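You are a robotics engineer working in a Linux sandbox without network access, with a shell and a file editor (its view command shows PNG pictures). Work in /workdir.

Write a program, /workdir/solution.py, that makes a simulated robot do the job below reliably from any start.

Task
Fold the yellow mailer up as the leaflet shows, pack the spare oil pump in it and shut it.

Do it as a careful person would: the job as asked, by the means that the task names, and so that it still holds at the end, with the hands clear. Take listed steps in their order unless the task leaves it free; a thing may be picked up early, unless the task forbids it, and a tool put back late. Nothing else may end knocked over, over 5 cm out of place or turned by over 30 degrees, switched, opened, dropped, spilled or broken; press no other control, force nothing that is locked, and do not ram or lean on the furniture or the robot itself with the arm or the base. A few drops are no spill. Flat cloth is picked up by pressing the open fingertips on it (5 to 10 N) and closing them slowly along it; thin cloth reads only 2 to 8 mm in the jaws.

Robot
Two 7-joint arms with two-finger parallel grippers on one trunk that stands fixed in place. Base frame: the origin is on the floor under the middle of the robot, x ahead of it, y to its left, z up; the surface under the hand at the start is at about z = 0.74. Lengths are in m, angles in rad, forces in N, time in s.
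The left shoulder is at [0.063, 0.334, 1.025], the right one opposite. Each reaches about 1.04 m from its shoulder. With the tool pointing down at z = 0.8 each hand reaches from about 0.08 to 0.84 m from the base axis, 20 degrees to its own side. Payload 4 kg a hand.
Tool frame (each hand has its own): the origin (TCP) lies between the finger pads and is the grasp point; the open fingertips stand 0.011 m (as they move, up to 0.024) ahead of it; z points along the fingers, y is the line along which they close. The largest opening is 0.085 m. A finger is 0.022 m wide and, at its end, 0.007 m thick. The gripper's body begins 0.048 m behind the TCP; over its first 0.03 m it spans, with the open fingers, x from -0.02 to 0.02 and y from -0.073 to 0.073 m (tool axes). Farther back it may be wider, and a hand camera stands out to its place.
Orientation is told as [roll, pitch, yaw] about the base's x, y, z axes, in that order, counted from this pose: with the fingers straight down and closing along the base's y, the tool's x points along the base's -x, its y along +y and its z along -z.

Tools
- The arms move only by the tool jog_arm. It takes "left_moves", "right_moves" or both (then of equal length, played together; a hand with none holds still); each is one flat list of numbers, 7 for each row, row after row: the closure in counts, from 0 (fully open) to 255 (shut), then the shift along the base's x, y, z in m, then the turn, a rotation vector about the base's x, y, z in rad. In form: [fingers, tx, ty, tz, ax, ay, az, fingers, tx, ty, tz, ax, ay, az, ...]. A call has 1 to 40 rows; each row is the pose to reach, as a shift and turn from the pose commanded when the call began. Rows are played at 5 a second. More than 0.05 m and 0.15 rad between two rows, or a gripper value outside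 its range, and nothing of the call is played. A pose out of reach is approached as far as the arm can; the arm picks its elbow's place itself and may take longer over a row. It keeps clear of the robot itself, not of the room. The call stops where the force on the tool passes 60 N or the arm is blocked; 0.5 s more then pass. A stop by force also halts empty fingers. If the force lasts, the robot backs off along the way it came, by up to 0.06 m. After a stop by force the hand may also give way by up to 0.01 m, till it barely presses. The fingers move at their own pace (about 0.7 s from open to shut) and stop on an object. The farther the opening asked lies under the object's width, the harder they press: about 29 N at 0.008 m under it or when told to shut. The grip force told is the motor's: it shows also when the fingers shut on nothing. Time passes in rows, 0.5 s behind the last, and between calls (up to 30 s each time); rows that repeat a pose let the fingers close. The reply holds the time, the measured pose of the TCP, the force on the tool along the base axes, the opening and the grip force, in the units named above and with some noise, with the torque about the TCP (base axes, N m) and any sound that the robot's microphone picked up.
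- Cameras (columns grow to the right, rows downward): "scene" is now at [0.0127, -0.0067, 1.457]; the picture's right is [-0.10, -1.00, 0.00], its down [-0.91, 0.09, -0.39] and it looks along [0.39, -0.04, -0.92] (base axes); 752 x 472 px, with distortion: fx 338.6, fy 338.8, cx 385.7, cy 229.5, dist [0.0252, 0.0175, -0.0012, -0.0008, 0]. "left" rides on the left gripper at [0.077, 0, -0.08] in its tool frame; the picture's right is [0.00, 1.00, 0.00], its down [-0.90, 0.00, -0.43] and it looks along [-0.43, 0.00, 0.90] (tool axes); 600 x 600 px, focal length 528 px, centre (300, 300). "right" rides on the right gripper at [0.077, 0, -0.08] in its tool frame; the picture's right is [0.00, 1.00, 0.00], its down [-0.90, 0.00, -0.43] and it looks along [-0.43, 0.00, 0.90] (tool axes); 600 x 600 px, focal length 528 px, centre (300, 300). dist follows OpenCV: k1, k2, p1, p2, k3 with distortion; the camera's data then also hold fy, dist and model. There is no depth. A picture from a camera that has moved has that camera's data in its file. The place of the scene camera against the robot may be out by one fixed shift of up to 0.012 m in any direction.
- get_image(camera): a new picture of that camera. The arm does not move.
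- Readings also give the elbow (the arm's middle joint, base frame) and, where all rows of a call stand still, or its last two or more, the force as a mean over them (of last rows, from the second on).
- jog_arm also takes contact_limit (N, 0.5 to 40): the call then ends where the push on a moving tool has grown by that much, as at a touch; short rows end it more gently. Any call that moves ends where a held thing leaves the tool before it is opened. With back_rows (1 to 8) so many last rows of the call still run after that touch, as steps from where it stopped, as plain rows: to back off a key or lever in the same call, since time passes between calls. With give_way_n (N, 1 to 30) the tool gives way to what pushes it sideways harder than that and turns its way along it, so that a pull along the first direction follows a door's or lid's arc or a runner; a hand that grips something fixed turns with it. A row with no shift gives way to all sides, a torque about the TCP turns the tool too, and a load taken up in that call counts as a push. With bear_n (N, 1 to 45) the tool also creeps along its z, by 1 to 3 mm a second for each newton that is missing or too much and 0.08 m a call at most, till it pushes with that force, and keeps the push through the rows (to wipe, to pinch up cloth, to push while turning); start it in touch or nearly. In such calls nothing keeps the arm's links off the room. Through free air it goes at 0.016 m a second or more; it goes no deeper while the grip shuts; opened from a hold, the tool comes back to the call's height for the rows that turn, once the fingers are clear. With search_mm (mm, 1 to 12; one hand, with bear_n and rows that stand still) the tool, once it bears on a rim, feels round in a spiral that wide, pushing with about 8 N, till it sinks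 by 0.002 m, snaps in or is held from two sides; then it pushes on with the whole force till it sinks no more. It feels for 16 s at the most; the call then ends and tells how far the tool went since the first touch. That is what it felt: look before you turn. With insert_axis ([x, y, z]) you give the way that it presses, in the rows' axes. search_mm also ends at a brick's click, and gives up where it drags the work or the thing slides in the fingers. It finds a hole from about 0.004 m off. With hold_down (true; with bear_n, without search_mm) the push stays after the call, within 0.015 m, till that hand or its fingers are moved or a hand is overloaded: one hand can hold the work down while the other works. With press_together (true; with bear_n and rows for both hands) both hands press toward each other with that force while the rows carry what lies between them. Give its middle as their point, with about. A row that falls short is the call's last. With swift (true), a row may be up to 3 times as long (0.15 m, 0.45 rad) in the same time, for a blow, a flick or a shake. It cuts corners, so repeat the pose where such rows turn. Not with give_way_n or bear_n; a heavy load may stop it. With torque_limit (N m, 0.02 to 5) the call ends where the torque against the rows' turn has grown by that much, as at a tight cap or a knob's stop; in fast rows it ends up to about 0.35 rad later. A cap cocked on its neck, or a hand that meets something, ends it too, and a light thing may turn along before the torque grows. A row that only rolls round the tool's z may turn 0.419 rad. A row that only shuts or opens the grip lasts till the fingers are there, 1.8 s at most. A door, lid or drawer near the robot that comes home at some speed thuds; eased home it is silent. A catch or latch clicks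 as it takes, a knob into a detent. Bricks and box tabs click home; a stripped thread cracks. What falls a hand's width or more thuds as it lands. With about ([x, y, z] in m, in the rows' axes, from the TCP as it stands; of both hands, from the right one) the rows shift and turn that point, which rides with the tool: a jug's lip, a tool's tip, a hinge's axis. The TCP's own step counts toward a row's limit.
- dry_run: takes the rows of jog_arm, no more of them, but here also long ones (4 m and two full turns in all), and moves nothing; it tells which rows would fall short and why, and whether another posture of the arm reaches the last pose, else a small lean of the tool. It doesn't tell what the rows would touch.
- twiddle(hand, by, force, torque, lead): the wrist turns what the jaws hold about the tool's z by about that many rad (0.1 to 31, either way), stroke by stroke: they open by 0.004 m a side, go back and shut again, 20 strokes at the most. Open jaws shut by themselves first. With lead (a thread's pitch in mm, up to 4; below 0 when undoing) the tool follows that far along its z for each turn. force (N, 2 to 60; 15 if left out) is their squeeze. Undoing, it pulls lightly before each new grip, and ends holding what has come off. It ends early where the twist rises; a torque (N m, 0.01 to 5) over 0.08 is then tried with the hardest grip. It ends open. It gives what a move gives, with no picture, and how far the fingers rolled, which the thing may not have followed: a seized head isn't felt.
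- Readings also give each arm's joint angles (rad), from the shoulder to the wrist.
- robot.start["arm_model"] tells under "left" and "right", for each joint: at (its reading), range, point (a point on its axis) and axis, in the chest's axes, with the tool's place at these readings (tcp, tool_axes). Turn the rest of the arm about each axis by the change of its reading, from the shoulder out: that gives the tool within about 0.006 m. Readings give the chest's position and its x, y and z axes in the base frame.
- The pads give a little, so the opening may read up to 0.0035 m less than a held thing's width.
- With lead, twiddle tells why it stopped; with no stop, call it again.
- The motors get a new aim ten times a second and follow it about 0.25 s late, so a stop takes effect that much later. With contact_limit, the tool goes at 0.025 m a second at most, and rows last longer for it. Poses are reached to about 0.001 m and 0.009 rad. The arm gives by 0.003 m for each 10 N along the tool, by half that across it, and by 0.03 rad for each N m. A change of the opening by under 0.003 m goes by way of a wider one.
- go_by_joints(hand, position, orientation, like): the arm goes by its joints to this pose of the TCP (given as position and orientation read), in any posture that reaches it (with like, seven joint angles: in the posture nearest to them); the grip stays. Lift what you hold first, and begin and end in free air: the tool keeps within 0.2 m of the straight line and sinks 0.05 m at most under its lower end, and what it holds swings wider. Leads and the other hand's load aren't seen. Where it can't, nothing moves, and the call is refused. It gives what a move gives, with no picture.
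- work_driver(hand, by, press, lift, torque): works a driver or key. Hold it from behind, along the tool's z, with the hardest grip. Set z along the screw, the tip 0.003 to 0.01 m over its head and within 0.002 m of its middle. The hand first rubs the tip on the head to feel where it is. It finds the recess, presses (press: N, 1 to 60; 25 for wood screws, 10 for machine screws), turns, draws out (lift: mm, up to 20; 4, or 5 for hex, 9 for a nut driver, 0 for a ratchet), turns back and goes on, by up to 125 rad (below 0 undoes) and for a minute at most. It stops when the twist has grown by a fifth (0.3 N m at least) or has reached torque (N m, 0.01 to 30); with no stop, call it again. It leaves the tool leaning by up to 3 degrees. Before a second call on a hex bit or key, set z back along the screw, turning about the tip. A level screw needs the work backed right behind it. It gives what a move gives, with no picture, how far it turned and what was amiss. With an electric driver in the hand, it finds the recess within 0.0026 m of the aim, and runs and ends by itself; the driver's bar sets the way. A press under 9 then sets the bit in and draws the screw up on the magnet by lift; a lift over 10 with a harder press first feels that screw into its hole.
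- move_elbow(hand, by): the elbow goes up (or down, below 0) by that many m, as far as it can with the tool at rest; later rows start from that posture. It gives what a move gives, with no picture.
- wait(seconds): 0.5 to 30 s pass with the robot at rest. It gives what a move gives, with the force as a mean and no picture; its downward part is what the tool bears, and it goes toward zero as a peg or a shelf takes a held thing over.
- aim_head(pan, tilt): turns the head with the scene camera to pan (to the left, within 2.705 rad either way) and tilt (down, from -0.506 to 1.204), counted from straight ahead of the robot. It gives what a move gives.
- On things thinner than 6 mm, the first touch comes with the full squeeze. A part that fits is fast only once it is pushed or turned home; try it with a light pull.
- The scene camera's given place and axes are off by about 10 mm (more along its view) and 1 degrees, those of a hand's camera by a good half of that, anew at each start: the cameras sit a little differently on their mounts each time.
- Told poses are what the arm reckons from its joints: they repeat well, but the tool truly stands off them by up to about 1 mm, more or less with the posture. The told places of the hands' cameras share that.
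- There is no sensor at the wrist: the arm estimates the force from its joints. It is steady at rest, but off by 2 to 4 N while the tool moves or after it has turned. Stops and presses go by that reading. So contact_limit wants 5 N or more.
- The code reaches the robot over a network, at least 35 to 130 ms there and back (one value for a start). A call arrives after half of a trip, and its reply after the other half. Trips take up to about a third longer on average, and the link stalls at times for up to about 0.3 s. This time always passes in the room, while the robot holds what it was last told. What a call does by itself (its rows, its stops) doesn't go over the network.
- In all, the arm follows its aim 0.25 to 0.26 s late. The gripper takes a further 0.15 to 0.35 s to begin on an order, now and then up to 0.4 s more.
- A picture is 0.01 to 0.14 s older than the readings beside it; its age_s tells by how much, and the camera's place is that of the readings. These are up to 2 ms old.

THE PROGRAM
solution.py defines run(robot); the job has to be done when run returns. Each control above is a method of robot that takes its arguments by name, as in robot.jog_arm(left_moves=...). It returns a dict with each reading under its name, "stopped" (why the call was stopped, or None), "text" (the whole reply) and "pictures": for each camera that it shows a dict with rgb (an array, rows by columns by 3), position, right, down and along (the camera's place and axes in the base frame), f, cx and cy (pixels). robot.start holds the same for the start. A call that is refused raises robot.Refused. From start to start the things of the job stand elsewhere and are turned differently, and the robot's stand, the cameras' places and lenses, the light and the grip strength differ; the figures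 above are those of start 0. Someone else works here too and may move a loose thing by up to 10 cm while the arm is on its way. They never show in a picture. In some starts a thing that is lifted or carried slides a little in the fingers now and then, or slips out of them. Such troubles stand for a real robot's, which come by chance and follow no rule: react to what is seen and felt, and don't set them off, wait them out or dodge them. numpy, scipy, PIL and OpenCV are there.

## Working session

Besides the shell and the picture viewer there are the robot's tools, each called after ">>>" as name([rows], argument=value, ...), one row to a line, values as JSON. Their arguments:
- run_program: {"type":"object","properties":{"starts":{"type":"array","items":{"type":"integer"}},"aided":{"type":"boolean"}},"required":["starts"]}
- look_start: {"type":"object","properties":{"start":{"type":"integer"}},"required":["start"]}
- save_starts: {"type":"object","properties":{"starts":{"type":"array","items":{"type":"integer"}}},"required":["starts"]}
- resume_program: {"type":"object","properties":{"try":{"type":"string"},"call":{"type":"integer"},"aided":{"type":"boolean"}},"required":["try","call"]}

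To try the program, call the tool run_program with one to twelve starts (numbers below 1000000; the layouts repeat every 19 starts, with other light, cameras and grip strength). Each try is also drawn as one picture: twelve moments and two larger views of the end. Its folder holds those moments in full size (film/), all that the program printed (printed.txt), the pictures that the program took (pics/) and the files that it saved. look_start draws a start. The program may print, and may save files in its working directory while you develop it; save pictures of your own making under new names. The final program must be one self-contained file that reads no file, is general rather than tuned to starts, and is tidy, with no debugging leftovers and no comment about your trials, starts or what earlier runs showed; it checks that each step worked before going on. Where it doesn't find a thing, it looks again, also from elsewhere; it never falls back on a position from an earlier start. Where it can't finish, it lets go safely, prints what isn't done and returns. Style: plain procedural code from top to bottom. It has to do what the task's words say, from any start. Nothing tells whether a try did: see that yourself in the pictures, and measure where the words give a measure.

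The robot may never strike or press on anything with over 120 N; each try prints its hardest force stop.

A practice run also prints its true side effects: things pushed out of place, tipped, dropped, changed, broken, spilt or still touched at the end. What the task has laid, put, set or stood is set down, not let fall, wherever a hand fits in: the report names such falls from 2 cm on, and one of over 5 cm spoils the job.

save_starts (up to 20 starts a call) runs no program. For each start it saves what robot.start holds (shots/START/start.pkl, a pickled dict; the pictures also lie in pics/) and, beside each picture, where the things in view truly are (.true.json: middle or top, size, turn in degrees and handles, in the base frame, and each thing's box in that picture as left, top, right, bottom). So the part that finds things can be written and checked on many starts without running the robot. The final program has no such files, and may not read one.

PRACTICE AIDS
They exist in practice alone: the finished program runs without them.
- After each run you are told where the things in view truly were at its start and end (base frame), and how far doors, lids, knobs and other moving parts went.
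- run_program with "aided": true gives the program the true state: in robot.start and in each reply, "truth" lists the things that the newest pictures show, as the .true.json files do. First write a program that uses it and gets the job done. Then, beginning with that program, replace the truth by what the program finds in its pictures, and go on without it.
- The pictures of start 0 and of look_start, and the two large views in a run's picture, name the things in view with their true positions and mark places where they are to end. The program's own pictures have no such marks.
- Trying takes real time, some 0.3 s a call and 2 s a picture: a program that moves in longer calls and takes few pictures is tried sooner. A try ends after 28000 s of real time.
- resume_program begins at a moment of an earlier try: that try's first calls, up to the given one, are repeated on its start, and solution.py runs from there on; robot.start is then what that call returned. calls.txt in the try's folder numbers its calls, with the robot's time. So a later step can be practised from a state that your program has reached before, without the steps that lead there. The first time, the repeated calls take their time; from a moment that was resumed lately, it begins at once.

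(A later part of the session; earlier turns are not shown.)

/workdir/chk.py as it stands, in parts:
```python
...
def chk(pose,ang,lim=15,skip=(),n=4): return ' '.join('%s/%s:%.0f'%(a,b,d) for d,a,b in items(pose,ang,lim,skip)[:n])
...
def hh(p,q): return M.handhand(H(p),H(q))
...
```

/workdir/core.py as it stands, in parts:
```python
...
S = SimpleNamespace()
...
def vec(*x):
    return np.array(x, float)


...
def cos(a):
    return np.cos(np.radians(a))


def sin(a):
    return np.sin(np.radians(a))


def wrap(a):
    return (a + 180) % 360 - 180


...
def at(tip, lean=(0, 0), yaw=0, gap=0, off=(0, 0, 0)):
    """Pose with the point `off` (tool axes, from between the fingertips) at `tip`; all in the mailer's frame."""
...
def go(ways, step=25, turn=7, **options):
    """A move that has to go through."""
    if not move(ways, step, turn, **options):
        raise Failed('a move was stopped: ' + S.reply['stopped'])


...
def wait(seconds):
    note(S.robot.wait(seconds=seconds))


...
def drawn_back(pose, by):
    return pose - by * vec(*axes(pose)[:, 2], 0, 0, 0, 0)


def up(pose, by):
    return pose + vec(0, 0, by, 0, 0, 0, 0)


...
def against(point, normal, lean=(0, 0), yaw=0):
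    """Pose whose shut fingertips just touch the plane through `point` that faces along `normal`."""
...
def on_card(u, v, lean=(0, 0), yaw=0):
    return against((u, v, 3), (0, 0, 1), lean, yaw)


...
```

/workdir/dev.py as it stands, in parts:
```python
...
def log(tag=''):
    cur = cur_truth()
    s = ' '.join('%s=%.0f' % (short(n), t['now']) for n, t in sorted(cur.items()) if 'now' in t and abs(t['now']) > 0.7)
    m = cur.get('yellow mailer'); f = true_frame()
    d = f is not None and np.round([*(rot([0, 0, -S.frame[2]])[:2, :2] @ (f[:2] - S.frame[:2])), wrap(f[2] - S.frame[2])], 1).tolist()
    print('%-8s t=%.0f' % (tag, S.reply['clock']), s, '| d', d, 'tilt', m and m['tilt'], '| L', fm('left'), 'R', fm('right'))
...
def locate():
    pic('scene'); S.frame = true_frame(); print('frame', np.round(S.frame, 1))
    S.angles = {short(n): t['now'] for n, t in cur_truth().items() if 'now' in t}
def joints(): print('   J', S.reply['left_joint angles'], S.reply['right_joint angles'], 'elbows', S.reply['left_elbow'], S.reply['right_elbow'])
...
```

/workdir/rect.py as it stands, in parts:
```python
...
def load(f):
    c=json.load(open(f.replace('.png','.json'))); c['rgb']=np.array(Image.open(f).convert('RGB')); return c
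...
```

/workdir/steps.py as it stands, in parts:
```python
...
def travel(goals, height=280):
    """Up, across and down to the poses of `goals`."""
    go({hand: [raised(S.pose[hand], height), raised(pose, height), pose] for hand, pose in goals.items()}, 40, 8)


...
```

```bash
cd /workdir && ls && cat core.py
```

```text
__pycache__
base.py
chk.py
core.py
dev.py
main.py
mk.sh
model.py
mont.py
pics
pr.sh
rect.py
runs
shots
sil.py
solution.py
start0
steps.py
t1.py
top.py
v
import numpy as np
import cv2
from types import SimpleNamespace
from scipy.spatial.transform import Rotation

HANDS = ('left', 'right')
DOWN = np.diag([-1.0, 1.0, -1.0])
S = SimpleNamespace()


class Failed(Exception):
    pass


def vec(*x):
    return np.array(x, float)


def rot(v):
    """Rotation matrix of a rotation vector in degrees."""
    return Rotation.from_rotvec(np.radians(v)).as_matrix()


def cos(a):
    return np.cos(np.radians(a))


def sin(a):
    return np.sin(np.radians(a))


def wrap(a):
    return (a + 180) % 360 - 180


# ---------------------------------------------------------------- arms
# A pose is [x, y, z of the TCP, lean towards x, lean towards y, yaw, opening].

def axes(pose):
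    return rot([-pose[4], pose[3], 0]) @ rot([0, 0, pose[5]]) @ DOWN


def tip_reach(gap):
    """How far the fingertips stand ahead of the TCP."""
    return np.sqrt(57.5 ** 2 - (gap / 2 - 5.5) ** 2) - 33.2


def counts(gap):
    return round(float(np.interp(gap, [0, 5.5, 8.4, 18.5, 35.3, 52.3, 68.4, 85.2], [255, 240, 230, 200, 150, 100, 50, 0])))


def measured(hand):
    turn = Rotation.from_euler('xyz', S.reply[hand + '_orientation']).as_matrix()
    up = turn[:, 2]
    lean = up[:2] / max(np.hypot(*up[:2]), 1e-9) * np.degrees(np.arccos(min(up[2], 1)))
    twist = rot([lean[1], -lean[0], 0]) @ turn
    yaw = np.degrees(np.arctan2(twist[1, 0], twist[0, 0]))
    near = S.pose[hand][5]
    place = 1000 * vec(*S.reply[hand + '_position']) - vec(0, 0, S.table)
    return vec(*place, *lean, near + wrap(yaw - near), 1000 * S.reply[hand + '_finger_gap'])


def at(tip, lean=(0, 0), yaw=0, gap=0, off=(0, 0, 0)):
    """Pose with the point `off` (tool axes, from between the fingertips) at `tip`; all in the mailer's frame."""
    turn = rot([0, 0, S.frame[2]]) @ np.diag([1, S.mirror, 1])
    pose = vec(0, 0, 0, *(turn @ vec(*lean, 0))[:2], (S.frame[2] + S.mirror * yaw) % 360, gap)
    point = vec(off[0], S.mirror * off[1], off[2] + tip_reach(gap))
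    pose[:3] = vec(*S.frame[:2], 0) + turn @ vec(*tip) - axes(pose) @ point
    return pose


def move(ways, step=25, turn=7, hold=0, **options):
    """Takes each hand of `ways` through its poses, the hands keeping pace with each other."""
    ways = {hand: np.atleast_2d(way) for hand, way in ways.items()}
    rows = {hand: [S.pose[hand]] for hand in ways}
    for k in range(max(map(len, ways.values()))):
        goals = {hand: way[min(k, len(way) - 1)] for hand, way in ways.items()}
        spans = [goals[hand] - rows[hand][-1] for hand in ways]
        n = max(max(np.linalg.norm(d[:3]) / step, np.linalg.norm(d[3:6]) / turn, 1) for d in spans)
        for hand in ways:
            rows[hand] += list(np.linspace(rows[hand][-1], goals[hand], int(np.ceil(n)) + 1)[1:])
    rows = {hand: r[1:] + r[-1:] * hold for hand, r in rows.items()}
    while any(rows.values()):
        n = 40
        for hand, r in rows.items():
            far = [k for k, pose in enumerate(r[:n]) if np.linalg.norm(pose[3:6] - S.pose[hand][3:6]) > 165]
            n = min([n] + far)
        call = {}
        for hand, r in rows.items():
            back = axes(S.pose[hand]).T
            call[hand + '_moves'] = [float(x) for pose in r[:n] for x in (
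                counts(pose[6]), *(pose[:3] - S.pose[hand][:3]) / 1000,
                *Rotation.from_matrix(axes(pose) @ back).as_rotvec())]
        note(S.robot.jog_arm(**call, **options))
        if S.reply['stopped']:
            for hand in rows:
                S.pose[hand] = vec(*measured(hand)[:6], S.pose[hand][6])
            return False
        for hand, r in rows.items():
            S.pose[hand] = r[:n][-1]
            rows[hand] = r[n:]
    return True


def go(ways, step=25, turn=7, **options):
    """A move that has to go through."""
    if not move(ways, step, turn, **options):
        raise Failed('a move was stopped: ' + S.reply['stopped'])


def note(reply):
    """Keeps the newest readings; a row that fell short counts as a stop."""
    S.reply = {**S.reply, **reply}
    for key in reply:
        if 'out of reach' in key:
            S.reply['stopped'] = f'{key}: {reply[key]}'
    return reply


def wait(seconds):
    note(S.robot.wait(seconds=seconds))


def begin(robot):
    S.robot, S.reply, S.table, S.mirror, S.pose = robot, dict(robot.start), 740.0, 1, {}
    for hand in HANDS:
        wound = S.reply[hand + '_joint angles'][6] * (-1 if hand == 'left' else 1)
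        S.pose[hand] = vec(0, 0, 0, 0, 0, 180 + np.degrees(wound), 0)
        S.pose[hand] = measured(hand)


def raised(pose, z):
    """The pose lifted to at least z, and nearly upright."""
    return vec(*pose[:2], max(z, pose[2]), *pose[3:5] * min(1, 25 / max(np.hypot(*pose[3:5]), 1)), *pose[5:])


def drawn_back(pose, by):
    return pose - by * vec(*axes(pose)[:, 2], 0, 0, 0, 0)


def up(pose, by):
    return pose + vec(0, 0, by, 0, 0, 0, 0)


def rest_pose(hand):
    return vec(430, 380 if hand == 'left' else -200, 290, 0, 0, 180, 0)


def against(point, normal, lean=(0, 0), yaw=0):
    """Pose whose shut fingertips just touch the plane through `point` that faces along `normal`."""
    pose = at(point, lean, yaw)
    out = rot([0, 0, S.frame[2]]) @ (vec(*normal) * [1, S.mirror, 1])
    x, y, z = -out @ axes(pose)
    bulge = max(8 * abs(x) + 6.5 * abs(y) + 3 * np.hypot(x, z) - 3 * z, 7.5 * abs(x) + 12.5 * abs(y) - 6 * z)
    return pose + bulge * vec(*out, 0, 0, 0, 0)


def on_card(u, v, lean=(0, 0), yaw=0):
    return against((u, v, 3), (0, 0, 1), lean, yaw)


def force(hand):
    return vec(*S.reply[hand + '_wrist_force'])
```

```bash
cd /workdir && cat steps.py && cat dev.py && cat main.py && cat mk.sh pr.sh
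```

```text
def other(hand):
    return HANDS[1 - HANDS.index(hand)]


def travel(goals, height=280):
    """Up, across and down to the poses of `goals`."""
    go({hand: [raised(S.pose[hand], height), raised(pose, height), pose] for hand, pose in goals.items()}, 40, 8)


def park(*hands):
    travel({hand: rest_pose(hand) for hand in hands or HANDS})


def press(touches, newtons=24):
    """Presses fingertips down at poses where they just touch."""
    go({hand: up(pose, 6) for hand, pose in touches.items()}, hold=2)
    free = {hand: force(hand)[2] for hand in touches}
    depth = {hand: newtons / 2.0 for hand in touches}
    for _ in range(3):
        go({hand: up(touches[hand], -depth[hand]) for hand in touches}, 5, hold=2)
        if 0: print('   press', hand, np.round(rot([0,0,-S.frame[2]])@(measured(hand)-S.pose[hand])[:3],1), np.round(rot([0,0,-S.frame[2]])@(measured(hand)-touches[hand])[:3],1), np.round((measured(hand)-S.pose[hand])[3:],1), fm(hand), free[hand])
        missing = {hand: newtons - force(hand)[2] + free[hand] for hand in touches}
        if max(map(abs, missing.values())) < 3:
            return
        depth = {hand: depth[hand] + np.clip(missing[hand] / 1.6, -6, 6) for hand in touches}


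def let_go(*hands, by=25):
    goals = {hand: up(measured(hand), by) for hand in hands}
    for hand in hands:
        goals[hand][3:] = S.pose[hand][3:]
    move(goals, 8) or go(goals, 8)


def slide_to(x, y, heading):
    """Slides and turns the blank under one fingertip of each hand."""
    for _ in range(5):
        locate()
        left = wrap(heading - S.frame[2])
        if abs(left) < 4 and np.hypot(x - S.frame[0], y - S.frame[1]) < 12:
            return
        stroke = np.clip(1.2 * left + 3 * np.sign(left), -90, 90)
        pivot = vec(20, 0, 0)
        start = vec(*S.frame[:2], 0) + rot([0, 0, S.frame[2]]) @ pivot
        goal = vec(x, y, 0) + rot([0, 0, heading]) @ pivot
        ways = {hand: [] for hand in HANDS}
        home = S.frame
        for f in np.linspace(0, 1, 16):
            centre = start + min(1, 3 * f) * (goal - start)
            S.frame = vec(*centre[:2], stroke * (f - 0.5))
            for hand, side in zip(HANDS, (1, -1)):
                ways[hand].append(on_card(0, 95 * side, (0, 10 * side), 180))
        S.frame = home
        travel({hand: up(way[0], 30) for hand, way in ways.items()}, 120)
        press({hand: way[0] for hand, way in ways.items()}, 12)
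        go({hand: way + S.pose[hand] - way[0] for hand, way in ways.items()}, 8, 4, hold=1)
        let_go(*HANDS)
        log('slid')
    raise Failed('the blank did not slide to its place')


def flap_pose(hinge, outward, d, z, lean, yaw, gap):
    """Pose whose outer pad ends d beyond a crease and z over the table, leaning outward."""
    e = vec(cos(outward), sin(outward))
    side = np.sign(e @ vec(-sin(yaw), cos(yaw)))
    return at((*(vec(*hinge) + d * e), z), lean * e, yaw, gap, (0, side * gap / 2, 0))


def flick_up(hand, hinge, outward, length, yaw):
    """Raises a flat flap by pushing on its edge while the other hand holds the blank down."""
    def pad(d, z):
        return flap_pose(hinge, outward, d, z, 6, yaw, 52)
    holder = other(hand)
    go({hand: pad(length + 6, 10)})
    go({hand: pad(length + 6, -0.5)}, 5)
    held = S.pose[holder]
    brace = held + 5 * vec(cos(S.frame[2] + S.mirror * outward), sin(S.frame[2] + S.mirror * outward), 0, 0, 0, 0, 0)
    way = [pad(length - push, 0) for push in (0, 5, 9, 11)]
    way += [pad((length - 11) * cos(a), (length - 3) * sin(a)) for a in (4, 9, 15, 22, 29, 36, 43, 50)]
    go({holder: brace, hand: way}, 30)
    log('flick')
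    go({holder: held, hand: [pad(length - 11, 0.7 * length), pad(length + 12, 0.65 * length)]}, 5)
    log('rest')


def under_flap(hinge, outward, length, yaw, angle, depth=12, gap=52):
    """Pose whose outer pad carries a flap at this angle, reaching `depth` past its edge."""
    slope = max(angle, 65)
    d = length * cos(angle) + 1.5 * sin(angle) - depth * cos(slope)
    z = 1.5 + length * sin(angle) - 1.5 * cos(angle) - depth * sin(slope)
    return flap_pose(hinge, outward, d, z, 25, yaw, gap)


def fold_front_wall():
    front = (-56.5, -30), 180
    locate()
    hold = on_card(25, -30, (28, 0), 90)
    travel({'left': up(hold, 30), 'right': flap_pose(*front, 65, 50, 6, 90, 52)}, 120)
    press({'left': hold}, 28)
    locate()
    flick_up('right', *front, 54.8, 90)
    front = (-56.5, 35), 180
    go({'right': [flap_pose(*front, 67, 30, 25, 90, 52), flap_pose(*front, 60, 3.5, 25, 90, 52)]}, 10)
    go({'right': [under_flap(*front, 54.8, 90, a) for a in np.arange(17, 98, 5)]}); log('97')
    go({'right': [under_flap(*front, 54.8, 90, a) for a in np.arange(102, 158, 5)]}); log('157')
    wait(10); log('wait')
    go({'right': [under_flap(*front, 54.8, 90, a) for a in np.arange(150, 74, -5)]})
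    go({'right': drawn_back(S.pose['right'], 50)})
    let_go('left'); log('free')


def raise_back_wall():
    tuck = (220.5, -30), 0
    locate()
    hold = on_card(160, -30, (-30, -15), 0)
    travel({'left': flap_pose(*tuck, 60, 50, 6, 90, 52)}, 140)
    travel({'right': up(hold, 30)}, 140); joints()
    press({'right': hold}, 28)
    locate()
    flick_up('left', *tuck, 50, 90)
    go({'left': [flap_pose(*tuck, 62, 30, 25, 90, 52), flap_pose(*tuck, 55, 3.5, 25, 90, 52)]}, 10)
    go({'left': [under_flap(*tuck, 50, 90, *x) for x in np.linspace((15, 11, 52), (65, 22, 14), 11)]}, 3)
    log('tuck')

    def grip(chord, radius):
        along = 65 + 0.36 * chord
        tip = vec(56.5, -30, 1.5) + radius * vec(cos(chord), 0, sin(chord)) + 28 * vec(cos(along), 0, sin(along))
        return at(tip, (90 - along, 0), 90)
    go({'left': grip(0, 164)}, 2, hold=4)
    log('grip'); print(S.reply['left_finger_gap'])
    let_go('right')
    hold = on_card(14, -30, (-34, -15), 0)
    go({'right': [up(S.pose['right'], 40), up(hold, 65), up(hold, 25)]})
    press({'right': hold}, 28)
    log('held'); joints()
    go({'left': [grip(a, 164 + min(8, a / 2)) for a in np.arange(5, 111, 5)]})
    wait(8)
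    log('pulled')
    go({'left': [grip(a, 164) for a in np.arange(105, 64, -5)]})
    loose = vec(*S.pose['left'][:6], 50)
    go({'left': loose}, hold=3)
    go({'left': drawn_back(loose, 50)})
    let_go('right')
    log('free')


def set_back_wall():
    def behind(angle, off=0, v=-65):
        point = vec(56.5, v, 1.5) + 43 * vec(cos(angle), 0, sin(angle)) + (1.5 + off) * vec(sin(angle), 0, -cos(angle))
        return at(point, (np.interp(angle, [55, 90, 150], [54, 22, 0]), 0), 180, 0, (-11, 0, 0))
    locate()
    hold = on_card(-10, -170, (-20, -22), 135)
    travel({'right': up(hold, 30)}, 140)
    press({'right': hold}, 32)
    locate()
    travel({'left': behind(55, 8, 200)}, 240)
    go({'left': behind(55, 8)}, 15); joints()
    go({'left': [behind(a) for a in np.arange(59, 160, 5)]})
    wait(10); log('wait')
    go({'left': [behind(a) for a in np.arange(150, 69, -5)]}); log('rel')
    go({'left': S.pose['left'] + 60 * vec(cos(S.frame[2]), sin(S.frame[2]), 0.5, 0, 0, 0, 0)})
    let_go('right'); park(); log('free')


# ---- dev
TR = {}
_note = note
def note(r):
    for t in r.get('truth', []): TR[t['name'].replace('yellow mailer ', '')] = t
    if r.get('stopped'): print('   STOPPED', r['stopped'])
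    if 'left_position' in r:
        extra = [(k, v) for k, v in r.items() if k.split('_')[0] not in HANDS and 'joints allow' not in k and k not in ('text', 'truth', 'pictures', 'arm_model', 'stopped', 'clock', 'chest position', 'chest axes', 'head pan, tilt') and 'mean' not in k]
        if extra: print('   TEXT', extra)
    return _note(r)
def short(n): return ''.join(w[0] for w in n.split()) if n != 'lid' else 'lid'
def cur_truth(): return {t['name'].replace('yellow mailer ', ''): t for t in S.reply.get('truth', [])}
def tip_of(h, off=(0, 0, 0)):
    p = measured(h); q = p[:3] + axes(p) @ (vec(*off) + vec(0, 0, tip_reach(p[6]))) - vec(*S.frame[:2], 0)
    return np.round(rot([0, 0, -S.frame[2]]) @ q, 1).tolist()
def fm(h): return np.round(rot([0, 0, -S.frame[2]]) @ force(h)).astype(int).tolist()
def log(tag=''):
    cur = cur_truth()
    s = ' '.join('%s=%.0f' % (short(n), t['now']) for n, t in sorted(cur.items()) if 'now' in t and abs(t['now']) > 0.7)
    m = cur.get('yellow mailer'); f = true_frame()
    d = f is not None and np.round([*(rot([0, 0, -S.frame[2]])[:2, :2] @ (f[:2] - S.frame[:2])), wrap(f[2] - S.frame[2])], 1).tolist()
    print('%-8s t=%.0f' % (tag, S.reply['clock']), s, '| d', d, 'tilt', m and m['tilt'], '| L', fm('left'), 'R', fm('right'))
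def true_frame():
    T = cur_truth()
    if 'yellow mailer' not in T: return None
    m = T['yellow mailer']; c = [m['centre']]; ang = [m['yaw'] + 90]
    P = {n: vec(*T[n]['pivot']) for n in ('left outer wall', 'right outer wall', 'front wall', 'back wall') if n in T}
    for a, b in (('left outer wall', 'right outer wall'), ('front wall', 'back wall')):
        if a in P and b in P: c.append((P[a] + P[b]) / 2)
    for a, b in (('left inner wall', 'right inner wall'), ('left wall top', 'right wall top'), ('left outer wall', 'right outer wall')):
        if a in T and b in T:
            d = vec(*T[a]['pivot']) - vec(*T[b]['pivot']); ang.append(np.degrees(np.arctan2(-d[0], d[1])))
    return vec(*1000 * np.mean(c, 0)[:2], ang[0] + np.mean([wrap(a - ang[0]) for a in ang]))
def pic(c): return note(S.robot.get_image(camera=c))
def locate():
    pic('scene'); S.frame = true_frame(); print('frame', np.round(S.frame, 1))
    S.angles = {short(n): t['now'] for n, t in cur_truth().items() if 'now' in t}
def joints(): print('   J', S.reply['left_joint angles'], S.reply['right_joint angles'], 'elbows', S.reply['left_elbow'], S.reply['right_elbow'])
def run(robot):
    begin(robot)
    try: main()
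    except Exception:
        import traceback; print(traceback.format_exc()[-700:]); joints(); log('exc')
    finally: print('\n' * 3000)
_move = move
def move(ways, *a, **k):
    ok = _move(ways, *a, **k)
    for h in ways:
        d = measured(h) - S.pose[h]
        if np.linalg.norm(d[3:6]) > 2.5 or np.linalg.norm(d[:3]) > 4 + 1.2 * np.linalg.norm(force(h)):
            print('   DRIFT', h, np.round(d, 1), np.round(S.pose[h], 1), S.reply[h + '_joint angles'])
    return ok
def main():
    fold_front_wall()
    raise_back_wall()
    set_back_wall()
cat core.py steps.py dev.py main.py > solution.py; python3 -m py_compile solution.py
R=$(ls -d runs/* | tail -1); echo $R; grep -v '^$' $R/printed.txt | sed "$1"
```

```bash
cd /workdir && cat model.py && cat chk.py
```

```text
import numpy as np
from scipy.spatial.transform import Rotation as Rot
D=np.radians
def rv(v): return Rot.from_rotvec(v).as_matrix()
def A(*x): return np.array(x,float)
EAR=[(59,85),(59,135),(62,138.3),(93,138.3),(107,112),(109,85)]
WING=[(114.5,77),(116,85),(120,93),(127,101.5),(138,110),(150,117.5),(162,123.5),(199,123.5),(215,77)]
def sym(h): return h+[(u,-v) for u,v in h[::-1]]
PAN={'base':(None,(0,0),(1,0),sym([(-56.5,88.5),(56.5,88.5)])),
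 'fw':('base',(-56.5,0),(0,1),sym([(-56.5,85.5),(-111.3,85.5)])),
 'bw':('base',(56.5,0),(0,-1),sym([(56.5,85.5),(111.5,85.5)])),
 'lid':('bw',(111.5,0),(0,-1),sym([(111.5,77),(221,77)])),
 'tf':('lid',(220.5,0),(0,-1),sym([(220.5,72.5),(250.5,72.5),(264.6,66.6),(270.5,52.5)]))}
for n,s in (('l',1),('r',-1)):
    m=lambda P,k=1:[(k*u,s*v) for u,v in P]
    PAN[n+'fe']=('fw',(0,s*85),(s,0),m(EAR,-1)); PAN[n+'be']=('bw',(0,s*85),(s,0),m(EAR))
    PAN[n+'lw']=('lid',(0,s*77),(s,0),m(WING))
    PAN[n+'ow']=('base',(0,s*88.5),(s,0),m([(-58,88.5),(58,88.5),(58,144),(-58,144)]))
    PAN[n+'wt']=(n+'ow',(0,s*143.7),(s,0),m([(-55,143.7),(55,143.7),(55,150),(-55,150)]))
    PAN[n+'iw']=(n+'wt',(0,s*150),(s,0),m([(-55,150),(55,150),(51,204),(-51,204)]))
def frames(ang):
    F={}
    for n,(par,p,ax,_) in PAN.items():
        if par is None: F[n]=(np.eye(3),A(0,0,1.5)); continue
        R=rv(D(ang.get(n,0))*A(*ax,0)); p=A(*p,0); Rp,tp=F[par]
        F[n]=(Rp@R,tp+Rp@(p-R@p))
    return F
def polydist(q,P):
    P=np.array(P,float); E=np.roll(P,-1,0)-P
    d=q[:,None]-P[None]; t=np.clip((d*E).sum(-1)/(E*E).sum(-1),0,1)
    dist=np.linalg.norm(d-t[...,None]*E,axis=-1).min(1)
    cr=E[None,:,0]*d[...,1]-E[None,:,1]*d[...,0]
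    return np.where((cr>0).all(1)|(cr<0).all(1),0,dist)
def box(x,y,h,st=4):
    g=[np.linspace(a,b,max(2,int(abs(b-a)/st)+1)) for a,b in (x,y,h)]
    P=np.stack(np.meshgrid(*g,indexing='ij'),-1); m=np.ones(P.shape[:3],bool); m[1:-1,1:-1,1:-1]=False
    return P[m]
def link(p,q,r,xw):
    p=A(*p);q=A(*q);L=np.linalg.norm(q-p);e=(q-p)/L;n=A(-e[1],e[0]);B=box((-xw,xw),(-r,r),(-r*.8,L+r*.8))
    return np.c_[B[:,0],p+B[:,1:2]*n+B[:,2:3]*e]
def cyl(r,h0,h1):
    a,h=np.meshgrid(np.linspace(0,6.283,40),np.arange(h0,h1,6)); return np.c_[r*np.cos(a.ravel()),r*np.sin(a.ravel()),h.ravel()]
def reach_mm(gap): return np.sqrt(57.5**2-(gap/2-5.5)**2)-33.2
def hand(gap):
    t=-reach_mm(gap); y=gap/2; f=gap/85; parts={}
    for s,n in ((1,'+'),(-1,'-')):
        k=A(1,s,1)
        parts['pad'+n]=box((-11,11),(y,y+6.5),(t,t+37),3)*k
        parts['back'+n]=box((-7.5,7.5),(y+6.5,y+12.5),(t+6,t+39),3)*k
        parts['link'+n]=np.r_[link((y+7,t+43),(y+23,t+48),5.5,13.5),link((y+23,t+48),(55+8*f,61+24*f),5,17),link((y+7,t+55),(13,76),6,19),link((55+8*f,61+24*f),(30,82),6,10)]*k
    parts['palm']=np.r_[box((-15,15),(-20,20),(48,60)),box((-15,15),(-40,40),(65,95))]
    parts['wrist']=np.r_[cyl(38,95,290),cyl(48,290,350)]
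    parts['conn']=box((-54,-30),(-15,15),(80,118),5)
    parts['cam']=np.r_[box((62,92),(-15,15),(80,110),5),box((38,62),(-5,5),(102,120),5)]
    parts['vis']=box((38,80),(-45,45),(135,160),6)
    return {n:P*A(1,1,-1) for n,P in parts.items()}
R0=np.diag([-1.,1,-1])
def turn(a,b,yaw): return rv([0,D(a),0])@rv([-D(b),0,0])@rv([0,0,D(yaw)])@R0
def placed(tip,ab,gap=0,off=(0,0,0)):
    R=turn(*ab); p=A(*tip)-R@(A(0,0,reach_mm(gap))+A(*off))
    return {n:P@R.T+p for n,P in hand(gap).items()}
def clear(H,ang,lim=12,skip=()):
    out=[];F=frames(ang)
    for hn,P in H.items():
        if P[:,2].min()<lim+3 and not hn.startswith(('pad','back')): out.append((P[:,2].min()-3,hn,'table'))
        for n,(R,t) in F.items():
            q=(P-t)@R; m=np.abs(q[:,2])<lim+2
            if not m.any() or (n,hn[:-1]) in skip or (n=='base' and hn[:-1] in('pad','back')): continue
            d=np.hypot(polydist(q[m,:2],PAN[n][3]),q[m,2]).min()-1.5
            if d<lim: out.append((d,hn,n))
    return ' '.join('%s/%s:%.0f'%(a,b,d) for d,a,b in sorted(out))
def handhand(H1,H2):
    from scipy.spatial import cKDTree
    T=cKDTree(np.vstack(list(H2.values())))
    return min((round(T.query(P)[0].min()),n) for n,P in H1.items())
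from core import *
import model as M, functools, itertools
S.frame=vec(0,0,0); S.mirror=1
@functools.lru_cache(None)
def hp(g): return M.hand(g)
def H(pose):
    R=axes(pose); return {n:P@R.T+pose[:3] for n,P in hp(round(pose[6])).items()}
def items(pose,ang,lim=15,skip=()):
    out=[];F=M.frames(ang)
    for hn,P in H(pose).items():
        tipp=hn.startswith(('pad','back'))
        if not tipp and P[:,2].min()<lim+3: out.append((P[:,2].min()-3,hn,'table'))
        c=P.mean(0); r=np.linalg.norm(P-c,axis=1).max()
        for n,(R,t) in F.items():
            if tipp and (n in skip or n=='base' or abs(R[2,2]-1)<1e-3): continue
            if abs((c-t)@R[:,2])>r+lim: continue
            q=(P-t)@R; m=np.abs(q[:,2])<lim+2
            if not m.any(): continue
            d=np.hypot(M.polydist(q[m,:2],M.PAN[n][3]),q[m,2]).min()-1.5
            if d<lim: out.append((d,hn,n))
    return sorted(out)
def chk(pose,ang,lim=15,skip=(),n=4): return ' '.join('%s/%s:%.0f'%(a,b,d) for d,a,b in items(pose,ang,lim,skip)[:n])
def mind(pose,ang,lim=25,skip=()):
    o=items(pose,ang,lim,skip); return o[0][0] if o else lim
def hh(p,q): return M.handhand(H(p),H(q))
def pt(n,ang,u,v,w=0):
    R,t=M.frames(ang)[n]; return R@vec(u,v,w)+t
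```

```bash
cd /workdir && ls runs | tail -5; ls runs/023_start0; tail -5 runs/023_start0/calls.txt | cut -c1-200; ls start0/pics; python3 -c "
import json
t=json.load(open('shots/0/pics/000_scene.true.json'))
for x in (t if isinstance(t,list) else t.get('things',t)): print(x)
" | cut -c1-420
```

```text
019_start0
020_start0
021_start0
022_start0
023_start0
calls.txt
film
film.png
pics
printed.txt
solution.py
70 170.5 s wait
71 174.5 s jog_arm
72 175.7 s jog_arm
73 177.5 s jog_arm
74 181.3 s jog_arm
000_left.json
000_left.png
000_right.json
000_right.png
000_scene.json
000_scene.png
{'name': 'yellow mailer', 'centre': [0.459, 0.181, 0.741], 'size': [0.176, 0.113, 0.003], 'yaw': -92.0, 'tilt': 0, 'foot_top_z': [0.74, 0.743], 'box': [243, 160, 319, 206]}
{'name': 'spare oil pump', 'centre': [0.448, -0.183, 0.757], 'size': [0.11, 0.034, 0.034], 'yaw': 137.0, 'tilt': 0, 'foot_top_z': [0.74, 0.774], 'box': [415, 149, 449, 190]}
{'name': 'yellow mailer inside', 'top': [0.463, 0.181, 0.743], 'size': [0.132, 0.086], 'yaw': -92.0}
{'name': 'yellow mailer left inner wall', 'centre': [0.466, 0.358, 0.741], 'handles': [[0.467, 0.378, 0.741]], 'moves': 'turns', 'axis': [1.0, -0.04, 0.0], 'pivot': [0.465, 0.331, 0.741], 'now': 0.0, 'shut_open': [90.0, 0.0], 'box': [191, 166, 221, 206]}
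{'name': 'yellow mailer left wall top', 'centre': [0.465, 0.328, 0.741], 'moves': 'turns', 'axis': [1.0, -0.04, 0.0], 'pivot': [0.465, 0.325, 0.741], 'now': 0.0, 'shut_open': [90.0, 0.0], 'box': [215, 166, 224, 206]}
{'name': 'yellow mailer left outer wall', 'centre': [0.464, 0.297, 0.741], 'moves': 'turns', 'axis': [1.0, -0.04, 0.0], 'pivot': [0.462, 0.27, 0.741], 'now': -0.0, 'shut_open': [90.0, 0.0], 'box': [218, 164, 247, 207]}
{'name': 'yellow mailer right inner wall', 'centre': [0.451, 0.004, 0.741], 'handles': [[0.45, -0.015, 0.741]], 'moves': 'turns', 'axis': [-1.0, 0.04, 0.0], 'pivot': [0.452, 0.031, 0.741], 'now': 0.0, 'shut_open': [90.0, 0.0], 'box': [344, 160, 369, 199]}
{'name': 'yellow mailer left back ear', 'centre': [0.546, 0.287, 0.741], 'handles': [[0.543, 0.307, 0.741]], 'moves': 'turns', 'axis': [1.0, -0.04, 0.0], 'pivot': [0.547, 0.263, 0.741], 'now': 0.0, 'shut_open': [90.0, 0.0], 'box': [226, 146, 250, 165]}
{'name': 'yellow mailer right wall top', 'centre': [0.452, 0.035, 0.741], 'moves': 'turns', 'axis': [-1.0, 0.04, 0.0], 'pivot': [0.452, 0.038, 0.741], 'now': 0.0, 'shut_open': [90.0, 0.0], 'box': [342, 160, 345, 199]}
{'name': 'yellow mailer left front ear', 'centre': [0.381, 0.295, 0.741], 'handles': [[0.385, 0.314, 0.741]], 'moves': 'turns', 'axis': [1.0, -0.04, 0.0], 'pivot': [0.378, 0.27, 0.741], 'now': -0.0, 'shut_open': [90.0, 0.0], 'box': [219, 206, 244, 226]}
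{'name': 'yellow mailer left lid wing', 'centre': [0.63, 0.271, 0.741], 'handles': [[0.643, 0.289, 0.741]], 'moves': 'turns', 'axis': [1.0, -0.04, 0.0], 'pivot': [0.627, 0.251, 0.741], 'now': 0.0, 'shut_open': [90.0, 0.0], 'box': [236, 112, 256, 145]}
{'name': 'yellow mailer right back ear', 'centre': [0.537, 0.068, 0.741], 'handles': [[0.532, 0.049, 0.741]], 'moves': 'turns', 'axis': [-1.0, 0.04, 0.0], 'pivot': [0.54, 0.093, 0.741], 'now': 0.0, 'shut_open': [90.0, 0.0], 'box': [318, 143, 339, 160]}
{'name': 'yellow mailer right outer wall', 'centre': [0.454, 0.065, 0.741], 'moves': 'turns', 'axis': [-1.0, 0.04, 0.0], 'pivot': [0.455, 0.093, 0.741], 'now': -0.0, 'shut_open': [90.0, 0.0], 'box': [319, 158, 343, 202]}
{'name': 'yellow mailer back wall', 'centre': [0.543, 0.178, 0.741], 'moves': 'turns', 'axis': [-0.04, -1.0, 0.0], 'pivot': [0.515, 0.179, 0.741], 'now': -0.0, 'shut_open': [90.0, 0.0], 'box': [248, 142, 318, 164]}
{'name': 'yellow mailer right lid wing', 'centre': [0.622, 0.077, 0.741], 'handles': [[0.633, 0.059, 0.741]], 'moves': 'turns', 'axis': [-1.0, 0.04, 0.0], 'pivot': [0.62, 0.097, 0.741], 'now': 0.0, 'shut_open': [90.0, 0.0], 'box': [314, 111, 333, 142]}
{'name': 'yellow mailer front wall', 'centre': [0.375, 0.185, 0.741], 'moves': 'turns', 'axis': [0.04, 1.0, 0.0], 'pivot': [0.402, 0.184, 0.741], 'now': 0.0, 'shut_open': [90.0, 0.0], 'box': [242, 201, 318, 227]}
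```

View /workdir/start0/pics/000_scene.png

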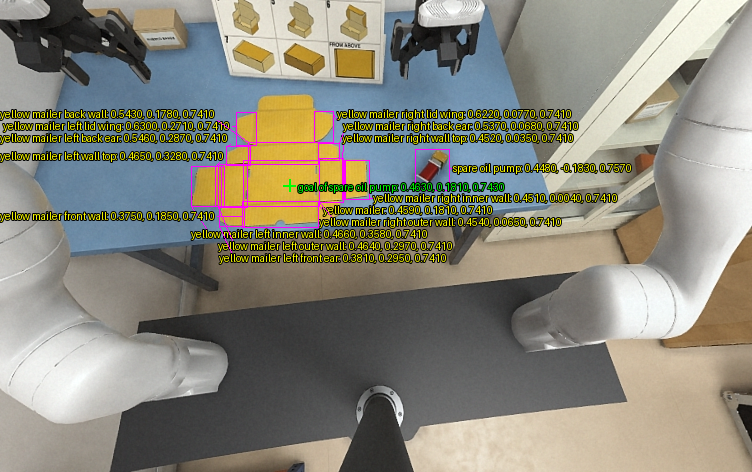

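View /workdir/runs/023_start0/film.png

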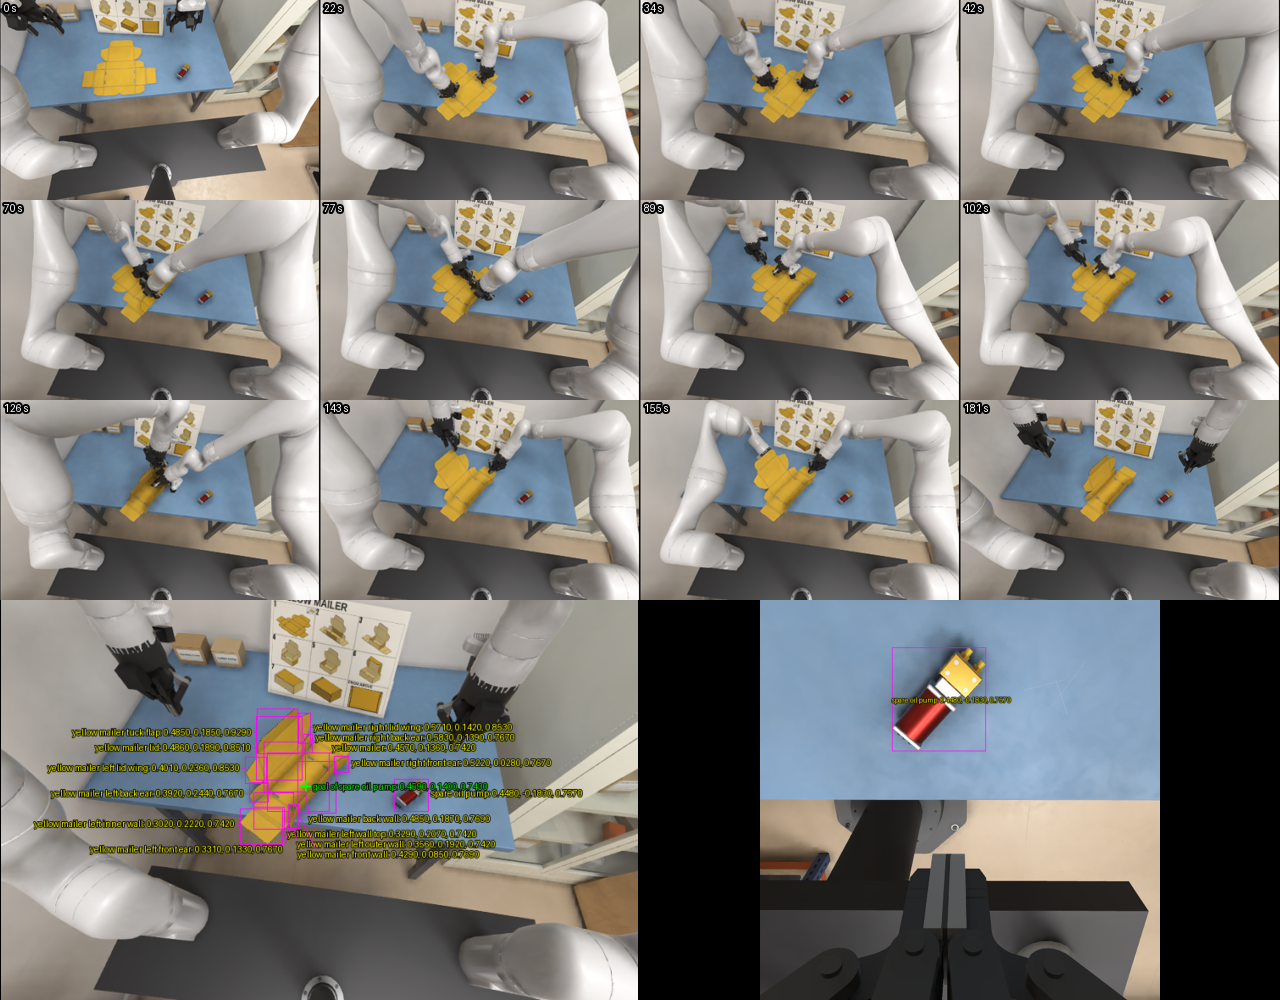

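```bash
cd /workdir && ls v pics | head -80; ls runs/003_start0/pics
```

```text
pics:

v:
a.png
b.png
m0.png
m12.png
m18.png
m6.png
000_left.json
000_left.png
000_right.json
000_right.png
000_scene.json
000_scene.png
005_left.json
005_left.png
007_left.json
007_left.png
009_left.json
009_left.png
011_left.json
011_left.png
014_left.json
014_left.png
016_left.json
016_left.png
018_left.json
018_left.png
021_left.json
021_left.png
023_left.json
023_left.png
025_left.json
025_left.png
028_left.json
028_left.png
```

```bash
cd /workdir && python3 - <<'E'
s=open('steps.py').read()
import re
s=re.sub(r"        if 0: print.*\n","",s)
s+='''

def turn_box(x, y, heading):
    """Takes the box by its front wall and slides it round."""
    def grip(gap):
        return at((-57.5, -28, 28), (-3, 0), 90, gap)
    locate()
    travel({'right': up(grip(45), 60)}, 240)
    go({'right': grip(45)}, 15)
    go({'right': grip(0)}, hold=3)
    print('gap', S.reply['right_finger_gap'])
    way = []
    for S.frame in np.linspace(S.frame, (x, y, S.frame[2] + wrap(heading - S.frame[2])), 21):
        way.append(grip(0))
    go({'right': way}, 10, 4, hold=1); joints()
    go({'right': grip(45)}, hold=2)
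    go({'right': up(grip(45), 80)})


def ear_pose(end, angle, off=0, z=22):
    """Shut fingertips behind the back (end 1) or front (end -1) ear at this angle."""
    normal = vec(end * cos(angle), sin(angle), 0)
    point = vec(57.5 * end, 85, z) + 38 * vec(-end * sin(angle), cos(angle), 0) + (1.5 + off) * normal
    steps = [20, 40, 60, 120, 150]
    lean = (np.interp(angle, steps, [0, -20, -20, -20, -25]), np.interp(angle, steps, [45, 35, 25, 25, 18]))
    return against(point, normal, lean if end > 0 else (0, 22), 0)


def fold_ear(hand, end):
    start = ear_pose(end, -20, 8)
    travel({hand: drawn_back(start, 70)}, 150)
    go({hand: start}, 15)
    go({hand: [ear_pose(end, a) for a in np.arange(-10, 151, 10)]}); log('150')
    wait(8)
    go({hand: [ear_pose(end, a) for a in np.arange(140, 69, -10)]}); log('rel')
    go({hand: drawn_back(S.pose[hand], 70)})
'''
open('steps.py','w').write(s)
E
cat > t1.py <<'E'
from chk import *
exec(open('steps.py').read())
for hold in (on_card(-10,-25,(-8,-15),0), on_card(-12,-45,(-10,-15),90)):
  ang=dict(fw=87,bw=88,tf=14,lfe=-13,lbe=-13,rfe=89,rbe=89,row=90,rwt=90,riw=90)
  print('hold',chk(hold,ang))
  for end,n in ((1,'lbe'),(-1,'lfe')):
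    for a in (-20,0,20,40,60,90,120,150):
        ang[n]=max(a,-13); p=ear_pose(end,a,8*(a==-20)); print(end,a,chk(p,ang,15,(n,)),hh(p,hold))
    ang[n]=89
E
python3 t1.py
```

```text
hold link-/riw:-1 link-/rwt:-1 link-/row:-1 link-/rfe:0
1 -20 link+/lbe:10 link-/lbe:13 link-/llw:13 (141, 'link-')
1 0 link-/llw:13 link-/lbe:13 link+/lbe:14 (139, 'link-')
1 20  (136, 'link-')
1 40 link-/lbe:15 (107, 'link-')
1 60  (82, 'link-')
1 90  (62, 'link-')
1 120  (41, 'link-')
1 150  (11, 'link-')
-1 -20 link+/lfe:14 link-/lfe:14 (86, 'link-')
-1 0 link-/lfe:13 link+/lfe:14 (89, 'link-')
-1 20 link-/lfe:15 (90, 'link-')
-1 40  (87, 'link-')
-1 60  (79, 'link-')
-1 90 pad-/lbe:12 pad+/lbe:14 link-/lfe:15 back-/lbe:15 (60, 'link-')
-1 120 pad+/lbe:9 pad-/lbe:10 link-/lfe:12 back+/lbe:13 (43, 'link-')
-1 150 link-/lfe:8 link+/lfe:11 link+/fw:14 (25, 'link-')
hold link+/fw:-1 link+/riw:2 link+/rwt:2 link-/riw:2
1 -20 link+/lbe:10 link-/lbe:13 link-/llw:13 (168, 'pad-')
1 0 link-/llw:13 link-/lbe:13 link+/lbe:14 (167, 'pad-')
1 20  (164, 'pad-')
1 40 link-/lbe:15 (139, 'link-')
1 60  (115, 'link-')
1 90  (94, 'link-')
1 120  (73, 'link-')
1 150  (44, 'link-')
-1 -20 link+/lfe:14 link-/lfe:14 (111, 'link-')
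-1 0 link-/lfe:13 link+/lfe:14 (118, 'link-')
-1 20 link-/lfe:15 (119, 'link-')
-1 40  (117, 'link-')
-1 60  (110, 'link-')
-1 90 pad-/lbe:12 pad+/lbe:14 link-/lfe:15 back-/lbe:15 (90, 'link-')
-1 120 pad+/lbe:9 pad-/lbe:10 link-/lfe:12 back+/lbe:13 (72, 'link-')
-1 150 link-/lfe:8 link+/lfe:11 link+/fw:14 (53, 'link-')
```

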